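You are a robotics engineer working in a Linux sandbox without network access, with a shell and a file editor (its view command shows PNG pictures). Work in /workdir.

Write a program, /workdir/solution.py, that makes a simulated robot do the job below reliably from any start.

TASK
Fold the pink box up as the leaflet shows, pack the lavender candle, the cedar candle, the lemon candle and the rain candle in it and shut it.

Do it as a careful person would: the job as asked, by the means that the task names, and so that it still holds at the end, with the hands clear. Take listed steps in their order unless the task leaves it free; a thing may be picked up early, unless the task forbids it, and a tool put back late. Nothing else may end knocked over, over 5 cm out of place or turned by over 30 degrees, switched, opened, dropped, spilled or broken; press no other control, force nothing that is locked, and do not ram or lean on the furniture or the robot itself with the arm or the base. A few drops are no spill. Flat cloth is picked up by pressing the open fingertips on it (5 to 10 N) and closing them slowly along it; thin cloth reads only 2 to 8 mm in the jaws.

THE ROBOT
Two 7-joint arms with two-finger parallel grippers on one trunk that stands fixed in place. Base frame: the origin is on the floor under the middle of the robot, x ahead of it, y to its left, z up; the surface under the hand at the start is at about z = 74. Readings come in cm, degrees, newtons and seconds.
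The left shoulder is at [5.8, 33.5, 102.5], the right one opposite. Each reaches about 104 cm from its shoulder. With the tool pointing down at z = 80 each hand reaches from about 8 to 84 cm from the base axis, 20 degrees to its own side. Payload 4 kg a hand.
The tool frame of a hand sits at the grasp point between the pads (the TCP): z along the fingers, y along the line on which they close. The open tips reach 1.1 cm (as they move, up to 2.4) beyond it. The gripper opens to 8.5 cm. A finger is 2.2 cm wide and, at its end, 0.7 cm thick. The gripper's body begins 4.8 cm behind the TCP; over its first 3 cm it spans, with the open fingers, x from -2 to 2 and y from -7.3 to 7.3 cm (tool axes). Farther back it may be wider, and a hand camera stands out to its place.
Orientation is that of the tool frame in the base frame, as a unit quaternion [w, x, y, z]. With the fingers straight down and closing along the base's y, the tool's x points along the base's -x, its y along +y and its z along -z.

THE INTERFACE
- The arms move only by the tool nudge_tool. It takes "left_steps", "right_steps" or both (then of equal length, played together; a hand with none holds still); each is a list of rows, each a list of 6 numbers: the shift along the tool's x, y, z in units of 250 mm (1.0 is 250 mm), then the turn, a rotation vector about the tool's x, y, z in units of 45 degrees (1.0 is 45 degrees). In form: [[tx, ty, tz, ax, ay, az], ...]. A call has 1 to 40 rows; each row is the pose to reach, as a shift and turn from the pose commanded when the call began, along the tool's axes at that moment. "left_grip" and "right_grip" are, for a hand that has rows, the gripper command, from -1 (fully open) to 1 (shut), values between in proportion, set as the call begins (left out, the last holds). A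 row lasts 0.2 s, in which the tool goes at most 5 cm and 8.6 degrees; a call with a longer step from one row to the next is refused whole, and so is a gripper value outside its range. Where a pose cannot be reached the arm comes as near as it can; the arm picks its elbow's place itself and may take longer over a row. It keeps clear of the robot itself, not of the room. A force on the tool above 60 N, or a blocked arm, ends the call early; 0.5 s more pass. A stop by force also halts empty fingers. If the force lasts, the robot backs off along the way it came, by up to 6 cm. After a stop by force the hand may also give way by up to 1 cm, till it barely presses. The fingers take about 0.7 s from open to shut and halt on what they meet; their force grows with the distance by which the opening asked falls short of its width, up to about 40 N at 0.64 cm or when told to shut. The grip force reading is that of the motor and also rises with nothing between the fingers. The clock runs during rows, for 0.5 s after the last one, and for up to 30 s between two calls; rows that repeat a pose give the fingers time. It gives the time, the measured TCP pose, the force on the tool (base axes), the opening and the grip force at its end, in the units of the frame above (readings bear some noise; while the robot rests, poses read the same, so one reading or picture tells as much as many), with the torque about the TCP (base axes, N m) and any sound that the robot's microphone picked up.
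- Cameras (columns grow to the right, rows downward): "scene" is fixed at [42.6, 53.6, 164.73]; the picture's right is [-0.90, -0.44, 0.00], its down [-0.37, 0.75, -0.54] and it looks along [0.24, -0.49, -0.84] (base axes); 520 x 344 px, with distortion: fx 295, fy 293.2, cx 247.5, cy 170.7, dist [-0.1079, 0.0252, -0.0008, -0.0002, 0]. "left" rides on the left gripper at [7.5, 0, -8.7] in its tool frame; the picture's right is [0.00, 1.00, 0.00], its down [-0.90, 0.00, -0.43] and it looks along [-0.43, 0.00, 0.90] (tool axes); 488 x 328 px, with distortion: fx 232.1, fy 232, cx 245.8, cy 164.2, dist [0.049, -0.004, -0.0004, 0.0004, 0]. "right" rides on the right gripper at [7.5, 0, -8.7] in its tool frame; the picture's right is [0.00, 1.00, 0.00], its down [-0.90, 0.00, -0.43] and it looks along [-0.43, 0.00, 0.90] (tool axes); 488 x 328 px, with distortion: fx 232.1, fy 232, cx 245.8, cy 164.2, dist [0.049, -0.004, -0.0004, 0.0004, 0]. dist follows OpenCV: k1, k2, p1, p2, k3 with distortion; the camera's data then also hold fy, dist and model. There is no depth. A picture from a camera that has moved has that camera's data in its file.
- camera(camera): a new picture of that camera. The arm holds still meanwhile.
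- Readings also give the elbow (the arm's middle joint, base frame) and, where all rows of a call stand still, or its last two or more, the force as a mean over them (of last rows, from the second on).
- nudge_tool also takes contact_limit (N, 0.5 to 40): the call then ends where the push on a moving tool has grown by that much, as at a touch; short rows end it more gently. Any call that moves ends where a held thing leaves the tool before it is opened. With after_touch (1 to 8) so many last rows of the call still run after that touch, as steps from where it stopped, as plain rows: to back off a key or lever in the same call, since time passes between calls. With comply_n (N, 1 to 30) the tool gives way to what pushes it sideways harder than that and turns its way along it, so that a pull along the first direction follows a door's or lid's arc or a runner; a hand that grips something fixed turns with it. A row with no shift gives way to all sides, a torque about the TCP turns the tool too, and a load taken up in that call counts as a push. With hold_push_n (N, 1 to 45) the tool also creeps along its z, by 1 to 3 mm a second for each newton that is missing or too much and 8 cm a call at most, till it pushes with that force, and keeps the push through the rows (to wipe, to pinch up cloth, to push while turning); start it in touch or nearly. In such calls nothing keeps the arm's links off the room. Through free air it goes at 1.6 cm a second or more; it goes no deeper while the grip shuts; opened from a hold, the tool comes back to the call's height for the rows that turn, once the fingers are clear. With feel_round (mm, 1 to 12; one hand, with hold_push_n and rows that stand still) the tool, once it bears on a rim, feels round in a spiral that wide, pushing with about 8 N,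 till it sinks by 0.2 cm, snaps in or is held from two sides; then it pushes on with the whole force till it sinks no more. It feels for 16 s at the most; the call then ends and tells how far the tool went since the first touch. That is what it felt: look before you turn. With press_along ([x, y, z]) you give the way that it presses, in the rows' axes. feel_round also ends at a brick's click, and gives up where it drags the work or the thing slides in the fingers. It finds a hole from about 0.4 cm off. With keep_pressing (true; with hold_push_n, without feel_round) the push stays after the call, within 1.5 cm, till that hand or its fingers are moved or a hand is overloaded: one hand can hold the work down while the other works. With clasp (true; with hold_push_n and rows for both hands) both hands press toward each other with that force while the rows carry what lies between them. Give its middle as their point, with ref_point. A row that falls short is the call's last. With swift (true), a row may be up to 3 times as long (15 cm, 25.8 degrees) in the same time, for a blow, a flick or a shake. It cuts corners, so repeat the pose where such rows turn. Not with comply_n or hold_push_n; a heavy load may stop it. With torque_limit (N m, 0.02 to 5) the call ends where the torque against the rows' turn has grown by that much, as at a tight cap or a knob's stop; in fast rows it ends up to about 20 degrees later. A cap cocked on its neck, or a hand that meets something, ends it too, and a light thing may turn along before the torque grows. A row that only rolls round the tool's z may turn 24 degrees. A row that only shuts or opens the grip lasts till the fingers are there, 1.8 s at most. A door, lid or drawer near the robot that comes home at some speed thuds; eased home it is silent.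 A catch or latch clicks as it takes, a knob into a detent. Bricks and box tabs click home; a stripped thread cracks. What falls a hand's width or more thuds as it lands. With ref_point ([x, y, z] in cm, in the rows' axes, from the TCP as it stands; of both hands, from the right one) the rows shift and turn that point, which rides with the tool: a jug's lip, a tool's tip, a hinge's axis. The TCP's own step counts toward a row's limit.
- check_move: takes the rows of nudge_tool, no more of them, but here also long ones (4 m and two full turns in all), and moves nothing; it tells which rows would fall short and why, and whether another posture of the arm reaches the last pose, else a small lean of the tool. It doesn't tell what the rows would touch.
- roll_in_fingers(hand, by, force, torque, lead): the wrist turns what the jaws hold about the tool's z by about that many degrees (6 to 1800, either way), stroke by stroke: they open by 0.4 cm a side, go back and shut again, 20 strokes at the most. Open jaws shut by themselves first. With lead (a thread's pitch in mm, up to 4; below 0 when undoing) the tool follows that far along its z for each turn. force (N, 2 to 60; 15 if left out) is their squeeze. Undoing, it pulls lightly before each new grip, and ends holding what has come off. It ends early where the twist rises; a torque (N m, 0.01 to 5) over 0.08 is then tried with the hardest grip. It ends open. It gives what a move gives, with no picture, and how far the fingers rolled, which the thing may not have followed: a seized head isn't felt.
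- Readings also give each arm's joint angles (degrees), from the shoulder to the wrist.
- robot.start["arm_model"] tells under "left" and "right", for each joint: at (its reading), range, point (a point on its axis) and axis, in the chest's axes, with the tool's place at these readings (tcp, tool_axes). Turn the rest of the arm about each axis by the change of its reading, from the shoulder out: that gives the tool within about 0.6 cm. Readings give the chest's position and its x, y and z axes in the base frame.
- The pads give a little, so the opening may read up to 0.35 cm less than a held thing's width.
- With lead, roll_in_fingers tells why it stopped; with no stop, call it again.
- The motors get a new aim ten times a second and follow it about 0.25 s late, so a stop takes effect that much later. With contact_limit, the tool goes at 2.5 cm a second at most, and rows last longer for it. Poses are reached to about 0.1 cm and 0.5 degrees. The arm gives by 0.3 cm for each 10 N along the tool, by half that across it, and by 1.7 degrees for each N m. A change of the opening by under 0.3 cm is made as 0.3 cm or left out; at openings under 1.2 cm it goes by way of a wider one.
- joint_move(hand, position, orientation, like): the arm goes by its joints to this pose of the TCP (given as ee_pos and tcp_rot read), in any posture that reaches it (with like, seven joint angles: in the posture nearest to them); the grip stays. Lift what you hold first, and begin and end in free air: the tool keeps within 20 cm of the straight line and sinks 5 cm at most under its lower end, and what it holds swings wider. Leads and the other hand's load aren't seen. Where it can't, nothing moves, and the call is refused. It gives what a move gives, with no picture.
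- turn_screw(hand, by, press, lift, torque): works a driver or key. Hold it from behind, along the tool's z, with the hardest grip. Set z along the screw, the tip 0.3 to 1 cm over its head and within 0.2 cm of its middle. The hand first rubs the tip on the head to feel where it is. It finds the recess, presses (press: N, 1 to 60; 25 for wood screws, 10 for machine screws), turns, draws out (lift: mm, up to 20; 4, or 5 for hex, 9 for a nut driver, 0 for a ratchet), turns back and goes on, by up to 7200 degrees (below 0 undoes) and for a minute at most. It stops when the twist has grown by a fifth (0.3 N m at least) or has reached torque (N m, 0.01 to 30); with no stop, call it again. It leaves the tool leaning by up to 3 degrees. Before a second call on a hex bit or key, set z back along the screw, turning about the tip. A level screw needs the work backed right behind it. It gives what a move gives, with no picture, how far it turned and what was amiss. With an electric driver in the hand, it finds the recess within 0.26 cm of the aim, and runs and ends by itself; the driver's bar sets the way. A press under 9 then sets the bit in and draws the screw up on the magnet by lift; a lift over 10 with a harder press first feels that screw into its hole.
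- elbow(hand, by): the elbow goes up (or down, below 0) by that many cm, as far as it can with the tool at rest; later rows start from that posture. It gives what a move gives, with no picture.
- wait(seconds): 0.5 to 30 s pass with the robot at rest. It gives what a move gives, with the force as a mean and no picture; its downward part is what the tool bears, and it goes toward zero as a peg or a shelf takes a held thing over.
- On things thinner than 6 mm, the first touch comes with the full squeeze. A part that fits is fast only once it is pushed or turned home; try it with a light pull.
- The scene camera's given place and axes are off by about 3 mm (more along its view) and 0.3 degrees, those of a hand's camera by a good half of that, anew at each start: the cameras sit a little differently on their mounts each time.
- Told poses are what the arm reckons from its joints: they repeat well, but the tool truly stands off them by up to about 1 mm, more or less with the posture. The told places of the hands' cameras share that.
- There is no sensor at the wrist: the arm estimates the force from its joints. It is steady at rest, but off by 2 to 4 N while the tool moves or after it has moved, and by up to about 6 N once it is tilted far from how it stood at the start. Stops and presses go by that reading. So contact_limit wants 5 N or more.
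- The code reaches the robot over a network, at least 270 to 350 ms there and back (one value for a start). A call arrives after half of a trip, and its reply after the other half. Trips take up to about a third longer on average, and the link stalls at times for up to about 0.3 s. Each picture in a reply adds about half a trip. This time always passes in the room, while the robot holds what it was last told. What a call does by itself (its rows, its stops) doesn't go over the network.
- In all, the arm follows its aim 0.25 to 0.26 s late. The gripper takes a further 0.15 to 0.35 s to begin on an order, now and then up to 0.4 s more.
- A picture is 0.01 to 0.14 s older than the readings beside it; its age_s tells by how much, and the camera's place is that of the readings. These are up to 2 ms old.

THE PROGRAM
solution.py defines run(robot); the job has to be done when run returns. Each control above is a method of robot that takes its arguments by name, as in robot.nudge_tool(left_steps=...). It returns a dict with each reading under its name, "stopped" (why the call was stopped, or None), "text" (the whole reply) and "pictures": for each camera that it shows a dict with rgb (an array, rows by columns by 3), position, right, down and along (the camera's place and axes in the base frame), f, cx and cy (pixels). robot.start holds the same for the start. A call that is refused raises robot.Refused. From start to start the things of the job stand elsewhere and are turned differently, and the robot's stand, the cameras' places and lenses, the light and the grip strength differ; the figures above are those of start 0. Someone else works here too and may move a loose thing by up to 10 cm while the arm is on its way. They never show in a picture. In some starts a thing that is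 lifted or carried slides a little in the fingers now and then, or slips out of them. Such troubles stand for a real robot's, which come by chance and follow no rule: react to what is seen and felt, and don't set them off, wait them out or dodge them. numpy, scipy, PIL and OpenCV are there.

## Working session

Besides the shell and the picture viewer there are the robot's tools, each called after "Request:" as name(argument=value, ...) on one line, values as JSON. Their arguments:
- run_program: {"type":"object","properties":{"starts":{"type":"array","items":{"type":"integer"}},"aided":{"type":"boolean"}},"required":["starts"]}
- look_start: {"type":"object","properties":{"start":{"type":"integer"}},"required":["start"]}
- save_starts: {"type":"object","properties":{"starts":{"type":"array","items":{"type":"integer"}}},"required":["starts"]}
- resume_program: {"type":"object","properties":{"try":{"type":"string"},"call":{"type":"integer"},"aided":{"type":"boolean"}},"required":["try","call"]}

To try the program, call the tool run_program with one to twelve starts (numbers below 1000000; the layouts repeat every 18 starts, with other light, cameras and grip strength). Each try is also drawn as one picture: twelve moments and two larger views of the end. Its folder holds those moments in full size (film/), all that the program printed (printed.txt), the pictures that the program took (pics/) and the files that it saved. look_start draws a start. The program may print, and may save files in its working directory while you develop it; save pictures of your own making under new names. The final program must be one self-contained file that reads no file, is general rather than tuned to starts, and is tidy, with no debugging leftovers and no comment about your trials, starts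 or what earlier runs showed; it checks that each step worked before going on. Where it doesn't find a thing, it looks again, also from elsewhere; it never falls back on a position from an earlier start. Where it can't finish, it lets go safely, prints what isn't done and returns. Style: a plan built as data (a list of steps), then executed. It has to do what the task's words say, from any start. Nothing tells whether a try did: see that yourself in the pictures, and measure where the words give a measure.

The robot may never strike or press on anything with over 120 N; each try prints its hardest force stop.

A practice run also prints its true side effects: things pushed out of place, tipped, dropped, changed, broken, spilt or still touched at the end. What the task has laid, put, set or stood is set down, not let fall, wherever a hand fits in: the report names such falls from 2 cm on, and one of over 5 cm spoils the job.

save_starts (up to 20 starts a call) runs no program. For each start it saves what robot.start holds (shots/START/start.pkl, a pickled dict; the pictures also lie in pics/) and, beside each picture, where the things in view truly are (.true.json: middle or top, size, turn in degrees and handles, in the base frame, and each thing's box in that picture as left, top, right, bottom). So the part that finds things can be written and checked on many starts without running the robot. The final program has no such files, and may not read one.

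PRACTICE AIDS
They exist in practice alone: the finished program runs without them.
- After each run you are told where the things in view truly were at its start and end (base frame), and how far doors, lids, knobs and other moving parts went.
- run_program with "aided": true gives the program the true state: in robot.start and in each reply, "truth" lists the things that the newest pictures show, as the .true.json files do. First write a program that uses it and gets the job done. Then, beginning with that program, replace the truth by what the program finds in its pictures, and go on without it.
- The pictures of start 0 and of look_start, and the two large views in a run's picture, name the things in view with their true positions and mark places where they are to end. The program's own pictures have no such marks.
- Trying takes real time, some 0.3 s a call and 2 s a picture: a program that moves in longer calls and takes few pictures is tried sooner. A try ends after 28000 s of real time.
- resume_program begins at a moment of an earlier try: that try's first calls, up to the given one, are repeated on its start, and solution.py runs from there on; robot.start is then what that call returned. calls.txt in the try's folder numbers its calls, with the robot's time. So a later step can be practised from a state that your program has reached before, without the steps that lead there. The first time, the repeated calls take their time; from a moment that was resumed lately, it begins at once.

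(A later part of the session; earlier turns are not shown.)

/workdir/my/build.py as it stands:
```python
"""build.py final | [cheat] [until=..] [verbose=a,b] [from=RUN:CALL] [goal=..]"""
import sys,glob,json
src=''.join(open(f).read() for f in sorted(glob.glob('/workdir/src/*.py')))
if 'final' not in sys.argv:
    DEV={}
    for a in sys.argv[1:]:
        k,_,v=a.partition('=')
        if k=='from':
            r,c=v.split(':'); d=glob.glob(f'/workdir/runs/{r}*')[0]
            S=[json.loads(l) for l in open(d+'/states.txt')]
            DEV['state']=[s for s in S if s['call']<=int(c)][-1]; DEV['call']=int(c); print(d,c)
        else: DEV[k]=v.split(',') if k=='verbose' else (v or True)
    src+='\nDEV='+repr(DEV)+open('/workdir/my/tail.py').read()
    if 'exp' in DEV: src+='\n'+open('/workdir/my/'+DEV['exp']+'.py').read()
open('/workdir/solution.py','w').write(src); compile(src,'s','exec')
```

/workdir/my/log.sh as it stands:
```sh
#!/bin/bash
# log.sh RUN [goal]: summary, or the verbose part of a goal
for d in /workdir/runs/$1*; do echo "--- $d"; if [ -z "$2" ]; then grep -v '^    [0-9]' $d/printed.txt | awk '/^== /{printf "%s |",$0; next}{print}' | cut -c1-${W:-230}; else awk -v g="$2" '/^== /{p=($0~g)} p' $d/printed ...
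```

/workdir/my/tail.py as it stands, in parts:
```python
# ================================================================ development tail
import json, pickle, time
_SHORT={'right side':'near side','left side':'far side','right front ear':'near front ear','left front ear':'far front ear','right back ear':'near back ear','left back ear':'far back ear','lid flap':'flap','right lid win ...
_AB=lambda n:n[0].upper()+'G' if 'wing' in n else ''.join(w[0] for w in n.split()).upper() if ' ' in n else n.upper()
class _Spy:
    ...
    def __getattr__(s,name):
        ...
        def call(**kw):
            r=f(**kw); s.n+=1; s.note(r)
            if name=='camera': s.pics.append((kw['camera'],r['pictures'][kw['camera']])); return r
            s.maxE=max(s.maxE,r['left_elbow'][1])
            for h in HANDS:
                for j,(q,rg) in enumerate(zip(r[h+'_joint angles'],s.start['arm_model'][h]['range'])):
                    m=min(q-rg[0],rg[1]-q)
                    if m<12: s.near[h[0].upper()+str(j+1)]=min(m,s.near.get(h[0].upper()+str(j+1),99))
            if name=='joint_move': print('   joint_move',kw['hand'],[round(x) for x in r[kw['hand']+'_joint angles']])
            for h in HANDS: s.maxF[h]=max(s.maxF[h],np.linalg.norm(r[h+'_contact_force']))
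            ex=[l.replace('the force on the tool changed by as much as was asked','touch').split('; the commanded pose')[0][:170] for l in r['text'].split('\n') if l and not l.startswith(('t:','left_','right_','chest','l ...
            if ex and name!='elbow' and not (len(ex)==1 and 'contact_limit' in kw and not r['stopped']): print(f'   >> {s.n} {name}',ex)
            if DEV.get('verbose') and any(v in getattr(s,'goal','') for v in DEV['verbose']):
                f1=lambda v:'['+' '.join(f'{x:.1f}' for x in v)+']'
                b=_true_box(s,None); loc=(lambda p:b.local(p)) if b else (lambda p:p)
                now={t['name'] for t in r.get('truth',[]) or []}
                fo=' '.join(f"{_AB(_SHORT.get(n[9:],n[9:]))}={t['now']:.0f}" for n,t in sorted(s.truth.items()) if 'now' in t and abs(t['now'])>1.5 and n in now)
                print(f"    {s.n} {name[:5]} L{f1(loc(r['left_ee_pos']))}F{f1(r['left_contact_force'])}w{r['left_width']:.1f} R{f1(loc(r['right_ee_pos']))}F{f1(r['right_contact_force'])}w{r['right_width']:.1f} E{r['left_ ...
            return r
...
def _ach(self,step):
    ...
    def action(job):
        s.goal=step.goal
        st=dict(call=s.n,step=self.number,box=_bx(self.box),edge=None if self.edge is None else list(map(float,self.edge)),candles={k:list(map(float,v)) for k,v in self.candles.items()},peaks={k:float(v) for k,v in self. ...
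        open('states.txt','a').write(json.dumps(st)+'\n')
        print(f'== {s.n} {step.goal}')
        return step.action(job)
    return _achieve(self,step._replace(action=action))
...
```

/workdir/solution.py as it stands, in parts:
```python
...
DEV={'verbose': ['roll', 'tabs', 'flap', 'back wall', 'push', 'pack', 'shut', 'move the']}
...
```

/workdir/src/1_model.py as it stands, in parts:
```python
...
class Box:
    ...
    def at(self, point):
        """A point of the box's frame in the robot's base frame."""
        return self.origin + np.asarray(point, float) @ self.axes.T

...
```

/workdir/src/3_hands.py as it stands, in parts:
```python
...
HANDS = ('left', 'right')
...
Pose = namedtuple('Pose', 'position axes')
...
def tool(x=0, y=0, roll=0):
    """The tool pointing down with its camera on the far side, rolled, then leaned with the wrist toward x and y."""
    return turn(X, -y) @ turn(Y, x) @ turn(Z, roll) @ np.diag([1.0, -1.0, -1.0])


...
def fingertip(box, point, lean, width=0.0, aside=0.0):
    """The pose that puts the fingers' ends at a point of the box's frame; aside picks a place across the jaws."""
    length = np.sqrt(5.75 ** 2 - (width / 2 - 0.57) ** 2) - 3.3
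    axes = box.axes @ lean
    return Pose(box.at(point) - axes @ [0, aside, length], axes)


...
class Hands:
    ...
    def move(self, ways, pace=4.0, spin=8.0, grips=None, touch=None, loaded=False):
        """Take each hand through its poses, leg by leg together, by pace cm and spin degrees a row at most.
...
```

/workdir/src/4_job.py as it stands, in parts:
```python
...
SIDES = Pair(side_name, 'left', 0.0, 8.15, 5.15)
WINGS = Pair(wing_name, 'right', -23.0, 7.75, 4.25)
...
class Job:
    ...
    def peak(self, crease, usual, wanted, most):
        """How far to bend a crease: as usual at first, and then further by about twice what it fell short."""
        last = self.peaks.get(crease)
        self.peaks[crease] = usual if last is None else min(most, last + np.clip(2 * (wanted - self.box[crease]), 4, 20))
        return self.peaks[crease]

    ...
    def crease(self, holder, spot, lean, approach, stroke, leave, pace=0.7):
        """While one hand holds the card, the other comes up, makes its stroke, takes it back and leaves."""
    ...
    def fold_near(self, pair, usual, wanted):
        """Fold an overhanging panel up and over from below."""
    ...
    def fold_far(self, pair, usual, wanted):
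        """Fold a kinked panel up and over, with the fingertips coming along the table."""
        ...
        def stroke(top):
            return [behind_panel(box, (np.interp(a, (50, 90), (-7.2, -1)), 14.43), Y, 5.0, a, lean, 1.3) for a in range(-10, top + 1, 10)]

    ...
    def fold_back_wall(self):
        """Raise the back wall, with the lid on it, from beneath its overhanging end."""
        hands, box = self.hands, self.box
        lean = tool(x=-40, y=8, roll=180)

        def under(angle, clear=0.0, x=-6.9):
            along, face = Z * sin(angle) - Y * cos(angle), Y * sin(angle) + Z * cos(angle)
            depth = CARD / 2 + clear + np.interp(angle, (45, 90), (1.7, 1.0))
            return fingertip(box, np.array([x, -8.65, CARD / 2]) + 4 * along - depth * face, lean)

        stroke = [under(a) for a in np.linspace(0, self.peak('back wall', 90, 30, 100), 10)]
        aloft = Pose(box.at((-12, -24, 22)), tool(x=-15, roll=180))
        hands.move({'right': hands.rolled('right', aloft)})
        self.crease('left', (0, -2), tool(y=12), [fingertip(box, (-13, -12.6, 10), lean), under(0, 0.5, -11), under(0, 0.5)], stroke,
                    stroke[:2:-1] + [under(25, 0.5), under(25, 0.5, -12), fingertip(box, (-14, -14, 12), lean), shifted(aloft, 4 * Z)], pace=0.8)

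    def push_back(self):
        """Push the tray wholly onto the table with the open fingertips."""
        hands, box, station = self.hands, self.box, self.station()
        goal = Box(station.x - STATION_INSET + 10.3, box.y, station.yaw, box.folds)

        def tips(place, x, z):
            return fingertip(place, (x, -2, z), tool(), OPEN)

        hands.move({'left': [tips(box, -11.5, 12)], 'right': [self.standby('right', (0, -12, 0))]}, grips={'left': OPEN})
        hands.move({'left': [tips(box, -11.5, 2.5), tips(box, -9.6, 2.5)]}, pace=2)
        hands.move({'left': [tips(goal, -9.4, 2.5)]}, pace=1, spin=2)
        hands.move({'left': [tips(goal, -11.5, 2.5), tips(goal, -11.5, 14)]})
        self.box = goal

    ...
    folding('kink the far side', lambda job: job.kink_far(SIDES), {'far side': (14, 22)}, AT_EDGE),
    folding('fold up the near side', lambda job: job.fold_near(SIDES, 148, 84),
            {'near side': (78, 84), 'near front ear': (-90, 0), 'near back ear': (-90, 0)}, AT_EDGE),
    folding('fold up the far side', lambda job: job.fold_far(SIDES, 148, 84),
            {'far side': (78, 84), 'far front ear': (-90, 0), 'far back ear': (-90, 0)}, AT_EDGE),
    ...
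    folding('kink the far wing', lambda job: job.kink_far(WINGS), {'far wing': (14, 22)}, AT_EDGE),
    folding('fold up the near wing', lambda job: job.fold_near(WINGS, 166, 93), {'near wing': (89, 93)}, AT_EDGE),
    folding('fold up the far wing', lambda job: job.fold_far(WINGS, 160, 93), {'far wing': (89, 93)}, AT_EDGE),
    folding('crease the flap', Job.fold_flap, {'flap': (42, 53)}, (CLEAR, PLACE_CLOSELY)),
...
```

View /workdir/my/l006.png

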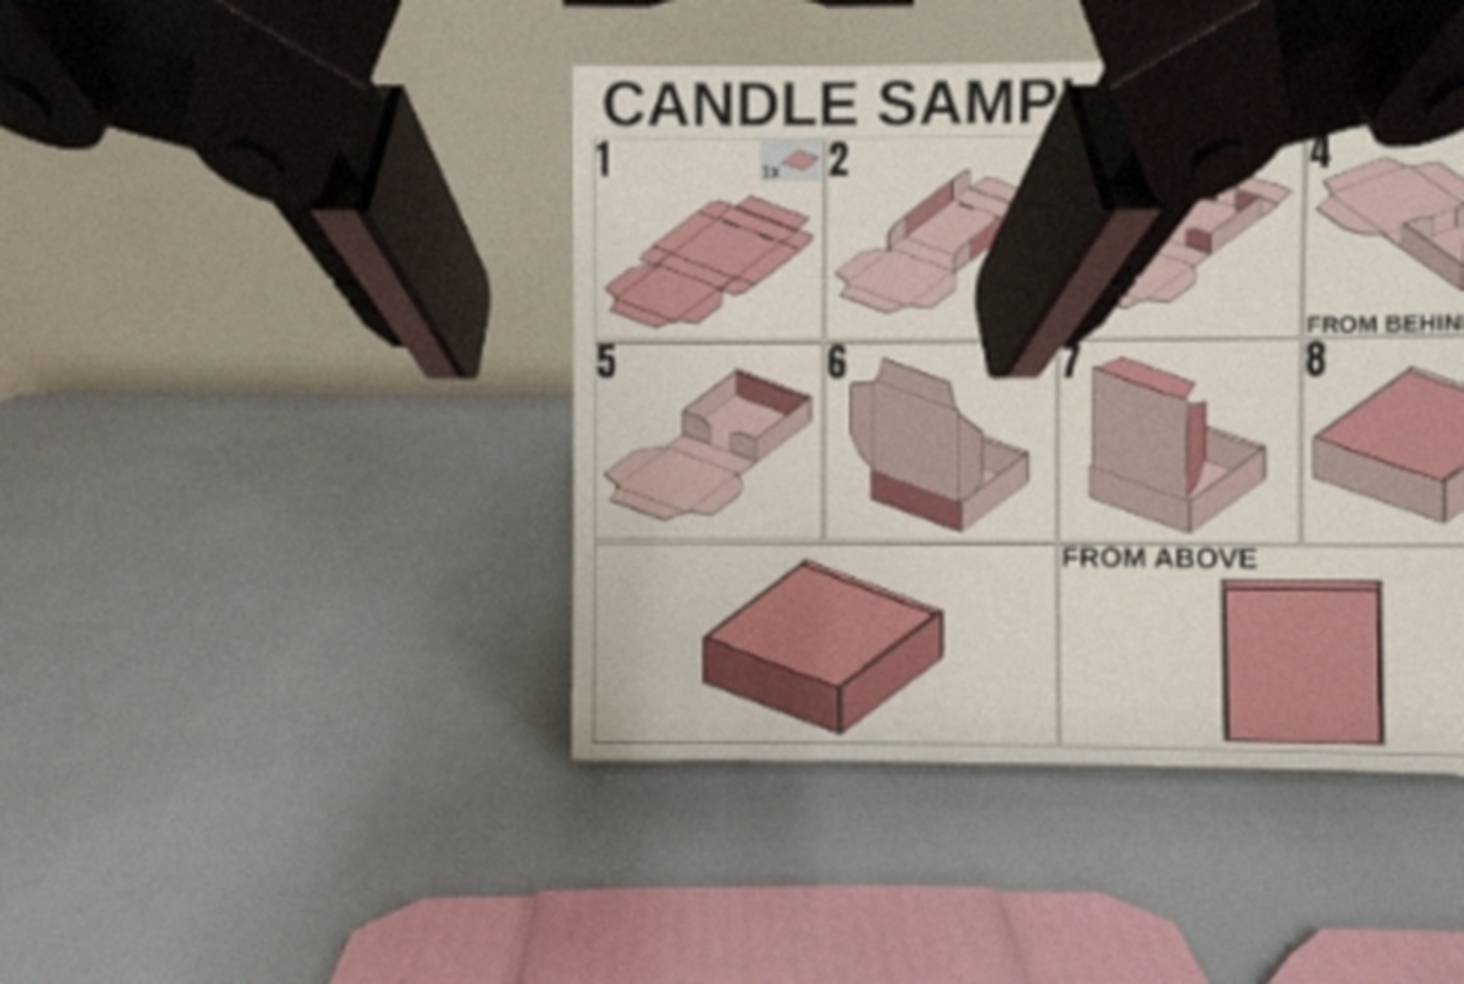

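```bash
cd /workdir && python3 - <<'E'
import re
p='src/4_job.py'; s=open(p).read()
old=s[s.index("        stroke = [under(a) for a in np.linspace(0, self.peak('back wall'"):s.index("    def push_back")]
new='''        stroke = [under(a) for a in np.linspace(0, self.peak('back wall', 90, 30, 100), 10)]
        rolling = [Pose(box.at((-10, -24, 24)), tool(x=-15, roll=roll)) for roll in (90, 180)]
        hands.move({'right': rolling})
        self.crease('left', (0, -2), tool(y=12), [fingertip(box, (-13, -12.6, 10), lean), under(0, 0.5, -11), under(0, 0.5)], stroke,
                    stroke[:2:-1] + [under(25, 0.5), under(25, 0.5, -12), fingertip(box, (-14, -14, 12), lean)], pace=0.8)
        hands.move({'right': rolling[::-1]})

'''
s=s.replace(old,new)
s=s.replace("job.fold_near(SIDES, 148, 84)","job.fold_near(SIDES, 164, 84)").replace("job.fold_far(SIDES, 148, 84)","job.fold_far(SIDES, 164, 84)")
s=s.replace("job.fold_near(WINGS, 166, 93)","job.fold_near(WINGS, 172, 93)").replace("job.fold_far(WINGS, 160, 93)","job.fold_far(WINGS, 170, 93)")
open(p,'w').write(s)
p='my/tail.py'; s=open(p).read()
s=s.replace("import json, pickle, time\n","import json, pickle, time, builtins\ndef print(*a):\n    with open('log.txt','a') as f: builtins.print(*a,file=f)\n    if a and str(a[0]).startswith(('Stopped','The box','until')): builtins.print(*a)\n",1)
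s=s.replace("print(f'== {s.n} {step.goal}')","print(f'== {s.n} {step.goal}')\n        s.last={h:0 for h in HANDS}")
s=s.replace("E{r['left_elbow'][1]:.0f}\", f'({b.x","E{r['left_elbow'][1]:.0f}\"+(' J'+str([round(x) for x in r[DEV['joints']+'_joint angles']]) if 'joints' in DEV else ''), f'({b.x")
open(p,'w').write(s)
E
sed -i 's#\$d/printed.txt#$f#g; s#do echo "--- \$d";#do echo "--- $d"; f=$d/log.txt; [ -f $f ] || f=$d/printed.txt;#' my/log.sh; cat my/log.sh
python3 my/build.py from=038_start14:306 verbose=back joints=right
```

```text
#!/bin/bash
# log.sh RUN [goal]: summary, or the verbose part of a goal
for d in /workdir/runs/$1*; do echo "--- $d"; f=$d/log.txt; [ -f $f ] || f=$d/printed.txt; if [ -z "$2" ]; then grep -v '^    [0-9]' $f | awk '/^== /{printf "%s |",$0; next}{print}' | cut -c1-${W:-230}; else awk -v g="$2" '/^== /{p=($0~g)} p' $f | cut -c1-${W:-230}; fi; done
/workdir/runs/038_start14 306
```

Request:
resume_program(try="038_start14", call=306, aided=true)

```text
start 14: the program ran to its end; ended at 942 s after 95 calls; force stops 0; side effects: none; picture: runs/039_start14/film.png
truly, at the start (base frame, cm): pink box middle [64.8, 16.6, 74.1], turned -162.0 degrees; lavender candle middle [56.6, 38.8, 75.7], turned -17.0 degrees; pink box inside top [64.8, 16.4, 74.3], turned -162.0 degrees; cedar candle middle [64.7, 46.8, 75.7], turned 174.0 degrees; lemon candle middle [58.9, -41.4, 75.7], turned 17.0 degrees; rain candle middle [76.8, -33.7, 75.7], turned -144.0 degrees; pink box right front ear middle [51.1, 24.0, 74.1], turned to -0.0 degrees (shut 90.0, open 0.0); pink box inner wall middle [59.6, 32.7, 74.1], turned to -0.0 degrees (shut 90.0, open 0.0); pink box wall top middle [60.4, 30.0, 74.1], turned to -0.0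 degrees (shut 90.0, open 0.0); pink box front wall middle [61.3, 27.3, 74.1], turned to -0.0 degrees (shut 90.0, open 0.0); pink box right side middle [54.6, 13.3, 74.1], turned to -0.0 degrees (shut 90.0, open 0.0); pink box right lid wing middle [62.5, -7.6, 74.1], turned to 0.0 degrees (shut 90.0, open 0.0); pink box right back ear middle [58.1, 2.7, 74.1], turned to 0.0 degrees (shut 90.0, open 0.0); pink box left front ear middle [71.5, 30.6, 74.1], turned to -0.0 degrees (shut 90.0, open 0.0); pink box left side middle [75.0, 19.9, 74.1], turned to -0.0 degrees (shut 90.0, open 0.0); pink box lid middle [71.6, -4.3, 74.1], turned to 0.0 degrees (shut 90.0, open 0.0)
truly, at the end (base frame, cm): pink box middle [59.0, 0.2, 74.1], turned 180.0 degrees; pink box wall top middle [59.0, 8.6, 79.3], turned to 84.5 degrees (shut 90.0, open 0.0); pink box lid flap middle [59.0, 7.8, 77.7], turned to 88.7 degrees (shut 90.0, open 0.0); pink box lid middle [59.0, -0.5, 79.5], turned to 90.6 degrees (shut 90.0, open 0.0); pink box inner wall middle [59.0, 8.2, 76.8], turned to 94.6 degrees (shut 90.0, open 0.0); pink box front wall middle [59.0, 8.9, 76.7], turned to 89.5 degrees (shut 90.0, open 0.0); pink box left lid wing middle [66.5, -0.1, 77.6], turned to 95.0 degrees (shut 90.0, open 0.0); pink box left side middle [67.1, 0.2, 76.7], turned to 89.1 degrees (shut 90.0, open 0.0); pink box back wall middle [58.9, -8.5, 76.7], turned to 87.4 degrees (shut 90.0, open 0.0); pink box right lid wing middle [51.4, 0.0, 77.6], turned to 93.5 degrees (shut 90.0, open 0.0); pink box left back ear middle [64.2, -8.1, 76.7], turned to 89.4 degrees (shut 90.0, open 0.0); pink box right side middle [50.8, 0.3, 76.7], turned to 89.1 degrees (shut 90.0, open 0.0); leaflet middle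 [101.3, -4.7, 87.3], turned -82.0 degrees
truly, parts that move: pink box right front ear turns from 90 (shut) to 0 (open) degrees: -0 at the start, -45.9 to 167 on the way, 89.6 at the end; pink box inner wall turns from 90 (shut) to 0 (open) degrees: -0 at the start, -0 to 108 on the way, 94.6 at the end; pink box wall top turns from 90 (shut) to 0 (open) degrees: -0 at the start, -0 to 95.6 on the way, 84.5 at the end; pink box front wall turns from 90 (shut) to 0 (open) degrees: -0 at the start, -0.1 to 90.6 on the way, 89.5 at the end; pink box right side turns from 90 (shut) to 0 (open) degrees: -0 at the start, -0 to 152.8 on the way, 89.1 at the end; pink box right lid wing turns from 90 (shut) to 0 (open) degrees: 0 at the start, 0 to 170.7 on the way, 93.5 at the end; pink box right back ear turns from 90 (shut) to 0 (open) degrees: 0 at the start, -45.9 to 167.4 on the way, 89.4 at the end; pink box left front ear turns from 90 (shut) to 0 (open) degrees: -0 at the start, -33.6 to 169.4 on the way, 89.6 at the end
The box is folded, packed and shut. 401 940.5
```

```bash
cd /workdir && W=200 bash my/log.sh 039 back; W=220 bash my/log.sh 039 | tail -14
```

```text
--- /workdir/runs/039_start14
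== 308 raise the back wall
    309 nudge L[3.9 8.0 22.9]F[-2.0 1.0 0.8]w0.0 R[-10.0 -24.1 24.1]F[-0.2 1.4 -0.4]w0.0 E33 J[30, 4, 14, 117, 4, 44, 93] (52.4 0.4 0.6) FW=90 IW=94 FBE=91 FFE=90 FS=89 FLAP=55 NFE=90 NG=94 NS=89 WT=8
    310 nudge L[3.9 8.0 22.9]F[-2.4 0.5 1.4]w0.0 R[-10.1 -24.0 24.0]F[-0.1 -0.1 0.1]w0.0 E33 J[24, 4, 7, 117, 6, 44, 159] (52.4 0.4 0.6) FW=90 IW=94 FBE=91 FFE=90 FS=89 FLAP=55 NFE=90 NG=94 NS=89 WT=8
    311 nudge L[-0.0 -1.4 13.5]F[-2.1 -2.0 1.9]w0.0 R[-14.7 -12.3 11.9]F[-0.2 0.0 0.1]w0.0 E27 J[77, 28, 18, 139, 92, 30, 34] (52.4 0.4 0.6) FW=90 IW=94 FBE=91 FFE=90 FS=89 NBE=89 NFE=90 NG=94 NS=89 W
    312 nudge L[-0.0 -1.4 3.5]F[-1.4 -0.1 1.7]w0.0 R[-14.6 -12.3 11.9]F[-0.4 0.1 0.0]w0.0 E26 J[77, 28, 18, 139, 92, 30, 34] (52.4 0.4 0.5) FW=90 IW=94 FBE=91 FFE=90 FS=89 NBE=89 NFE=90 NS=89 WT=85
    313 nudge L[0.1 -1.4 2.6]F[-4.4 3.3 16.9]w0.0 R[-14.7 -12.3 11.9]F[-0.1 0.1 0.0]w0.0 E25 J[77, 28, 18, 139, 92, 30, 34] (52.4 0.4 0.5) FW=90 IW=94 FBE=91 FFE=90 FS=89 NBE=89 NFE=90 NS=89 WT=85
    314 nudge L[0.0 -1.4 2.6]F[-3.0 2.5 16.0]w0.0 R[-9.1 -12.3 -0.5]F[-5.2 0.0 0.7]w0.0 E25 J[59, 52, 8, 134, 128, 38, 0] (52.6 0.3 1.2) FW=90 IW=94 FBE=91 FFE=90 FS=89 NBE=89 NG=94 NS=89 WT=85
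    315 nudge L[-0.0 -1.5 2.6]F[3.0 -1.3 13.2]w0.0 R[-9.9 -9.3 5.8]F[-5.8 -4.9 -3.9]w0.0 E25 J[69, 41, 18, 131, 108, 26, 21] (53.0 0.3 3.6) BW=89 FW=90 IW=94 FBE=91 FS=89 NBE=90 NFE=90 NG=94 NS=89 WT=
    316 nudge L[-0.0 -1.5 2.6]F[3.2 -1.3 13.2]w0.0 R[-17.0 -12.8 13.9]F[-0.3 2.0 -0.7]w0.0 E25 J[77, 22, 17, 141, 87, 32, 40] (53.0 0.3 3.7) BW=31 FW=90 IW=94 FBE=91 FFE=90 FS=89 NBE=89 NFE=90 NS=89 W
    317 nudge L[-0.3 -1.4 12.6]F[-1.5 -0.3 1.2]w0.0 R[-16.6 -12.9 13.9]F[0.2 2.2 -1.0]w0.0 E28 J[77, 22, 17, 141, 87, 32, 40] (52.7 0.4 3.6) BW=31 FW=90 IW=94 FBE=91 FS=89 NBE=89 NFE=90 NG=94 NS=89 WT
    318 nudge L[-0.3 -1.4 12.6]F[-3.1 0.7 0.2]w0.0 R[-11.5 -23.3 24.0]F[-0.3 0.3 -1.0]w0.0 E28 J[13, 5, -5, 117, 7, 44, 67] (52.7 0.4 3.6) BW=31 FW=90 IW=94 FBE=91 FFE=90 FS=89 NBE=89 NFE=90 NS=89 WT=
    319 nudge L[4.2 7.8 23.0]F[-0.9 -0.1 0.0]w0.0 R[-4.5 -19.7 23.0]F[-1.7 0.3 -1.1]w0.0 E33 J[17, 15, 6, 106, -12, 46, -5] (52.7 0.4 3.6) FW=90 IW=94 FFE=90 FG=95 FS=89 FLAP=55 NFE=90 NG=94 WT=85
  #321 t760 look x1 r0.90 cpu0.7 E33 F18/9 (52.6 0.4 3.6) in 3.5/6.2 err(-0.06 0.01 0.0) WT=90/85 IW=90/94 BW=30/31 FFE=85/90  !R4:4
== 321 push the tray back onto the table
    322 nudge L[-11.4 -1.8 13.2]F[-2.5 -0.8 1.4]w8.5 R[-5.0 -31.7 24.1]F[-1.6 0.8 -1.2]w0.0 E22 J[1, 14, 9, 106, -17, 51, 16] (52.7 0.4 3.6) BW=31 FW=90 IW=94 FBE=91 FLAP=55 NBE=89 NFE=90 NG=94 NS=89 
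    323 nudge L[-9.6 -1.9 3.7]F[-0.6 -0.3 1.1]w8.5 R[-5.0 -31.7 24.1]F[-1.0 0.6 -1.3]w0.0 E19 J[1, 14, 9, 106, -17, 51, 16] (52.7 0.4 3.6) BW=30 FW=90 IW=94 FBE=91 FS=89 FLAP=55 NBE=89 NFE=90 NS=89 WT
    324 nudge L[-9.5 -1.8 3.7]F[-2.1 -0.5 1.5]w8.5 R[-9.1 -31.8 24.1]F[-0.9 0.5 -1.2]w0.0 E20 J[1, 14, 9, 106, -17, 51, 16] (58.9 0.2 -0.2) BW=28 FW=90 IW=94 FBE=91 FS=89 FLAP=55 NBE=89 NFE=90 NS=89 W
    325 nudge L[-11.6 -1.8 15.3]F[-2.8 -0.2 0.0]w8.5 R[-9.1 -31.8 24.1]F[-1.2 0.6 -1.2]w0.0 E23 J[1, 14, 9, 106, -17, 51, 16] (58.9 0.2 -0.2) BW=28 FW=90 IW=94 FBE=91 FLAP=55 NBE=89 NFE=90 NG=94 NS=89
    326 nudge L[3.8 8.1 24.2]F[-1.5 -1.1 -0.1]w0.0 R[-3.1 -19.8 24.0]F[-0.8 1.0 -0.5]w0.0 E31 J[15, 22, 6, 94, -13, 52, -4] (58.9 0.2 -0.2) FW=90 IW=94 FFE=90 FG=95 FS=89 LID=-2 FLAP=55 NFE=90 NG=94 W
  #328 t774 look x1 r0.89 cpu0.4 E31 F3/2 (58.8 0.3 -0.4) in 10.5/10.2 err(-0.06 0.02 -0.2) WT=90/85 IW=90/94 BW=26/28 FFE=85/90 
--- /workdir/runs/039_start14
== 308 raise the back wall |  #321 t760 look x1 r0.90 cpu0.7 E33 F18/9 (52.6 0.4 3.6) in 3.5/6.2 err(-0.06 0.01 0.0) WT=90/85 IW=90/94 BW=30/31 FFE=85/90  !R4:4
== 321 push the tray back onto the table |  #328 t774 look x1 r0.89 cpu0.4 E31 F3/2 (58.8 0.3 -0.4) in 10.5/10.2 err(-0.06 0.02 -0.2) WT=90/85 IW=90/94 BW=26/28 FFE=85/90 
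== 328 pack the lavender candle |  #344 t809 look x1 r0.90 cpu0.4 E51 F7/2 (58.8 0.2 -0.3) in 10.5/10.2 err(-0.06 0.00 -0.2) WT=90/85 IW=90/94 FFE=86/90 
== 344 pack the cedar candle |  #359 t840 look x1 r0.88 cpu0.4 E44 F5/3 (58.8 0.2 -0.4) in 10.5/10.2 err(-0.07 -0.01 -0.2) WT=90/85 IW=90/94 FFE=86/90 
== 359 pack the lemon candle |  #372 t869 look x1 r0.87 cpu0.4 E36 F2/1 (58.8 0.2 -0.4) in 10.5/10.2 err(-0.05 0.01 -0.2) WT=90/85 IW=91/94 FFE=86/90 
== 372 pack the rain candle |  #385 t900 look x1 r0.87 cpu0.4 E36 F2/3 (58.8 0.2 -0.4) in 10.5/10.2 err(-0.07 -0.03 -0.2) WT=90/85 IW=90/94 FFE=85/90 
== 385 shut the lid |  #401 t940 look x1 r0.94 cpu3.0 E47 F4/4 (58.8 0.3 -0.2) in 10.5/10.3 err(-0.15 0.01 0.1) WT=90/84 IW=90/95 BW=87/87 LID=93/91 FLAP=87/89 FFE=86/90 lav~0.4 ced~0.4
The box is folded, packed and shut. 401 940.5
```

```bash
cd /workdir && python3 my/build.py
```

```text
(no output)
```

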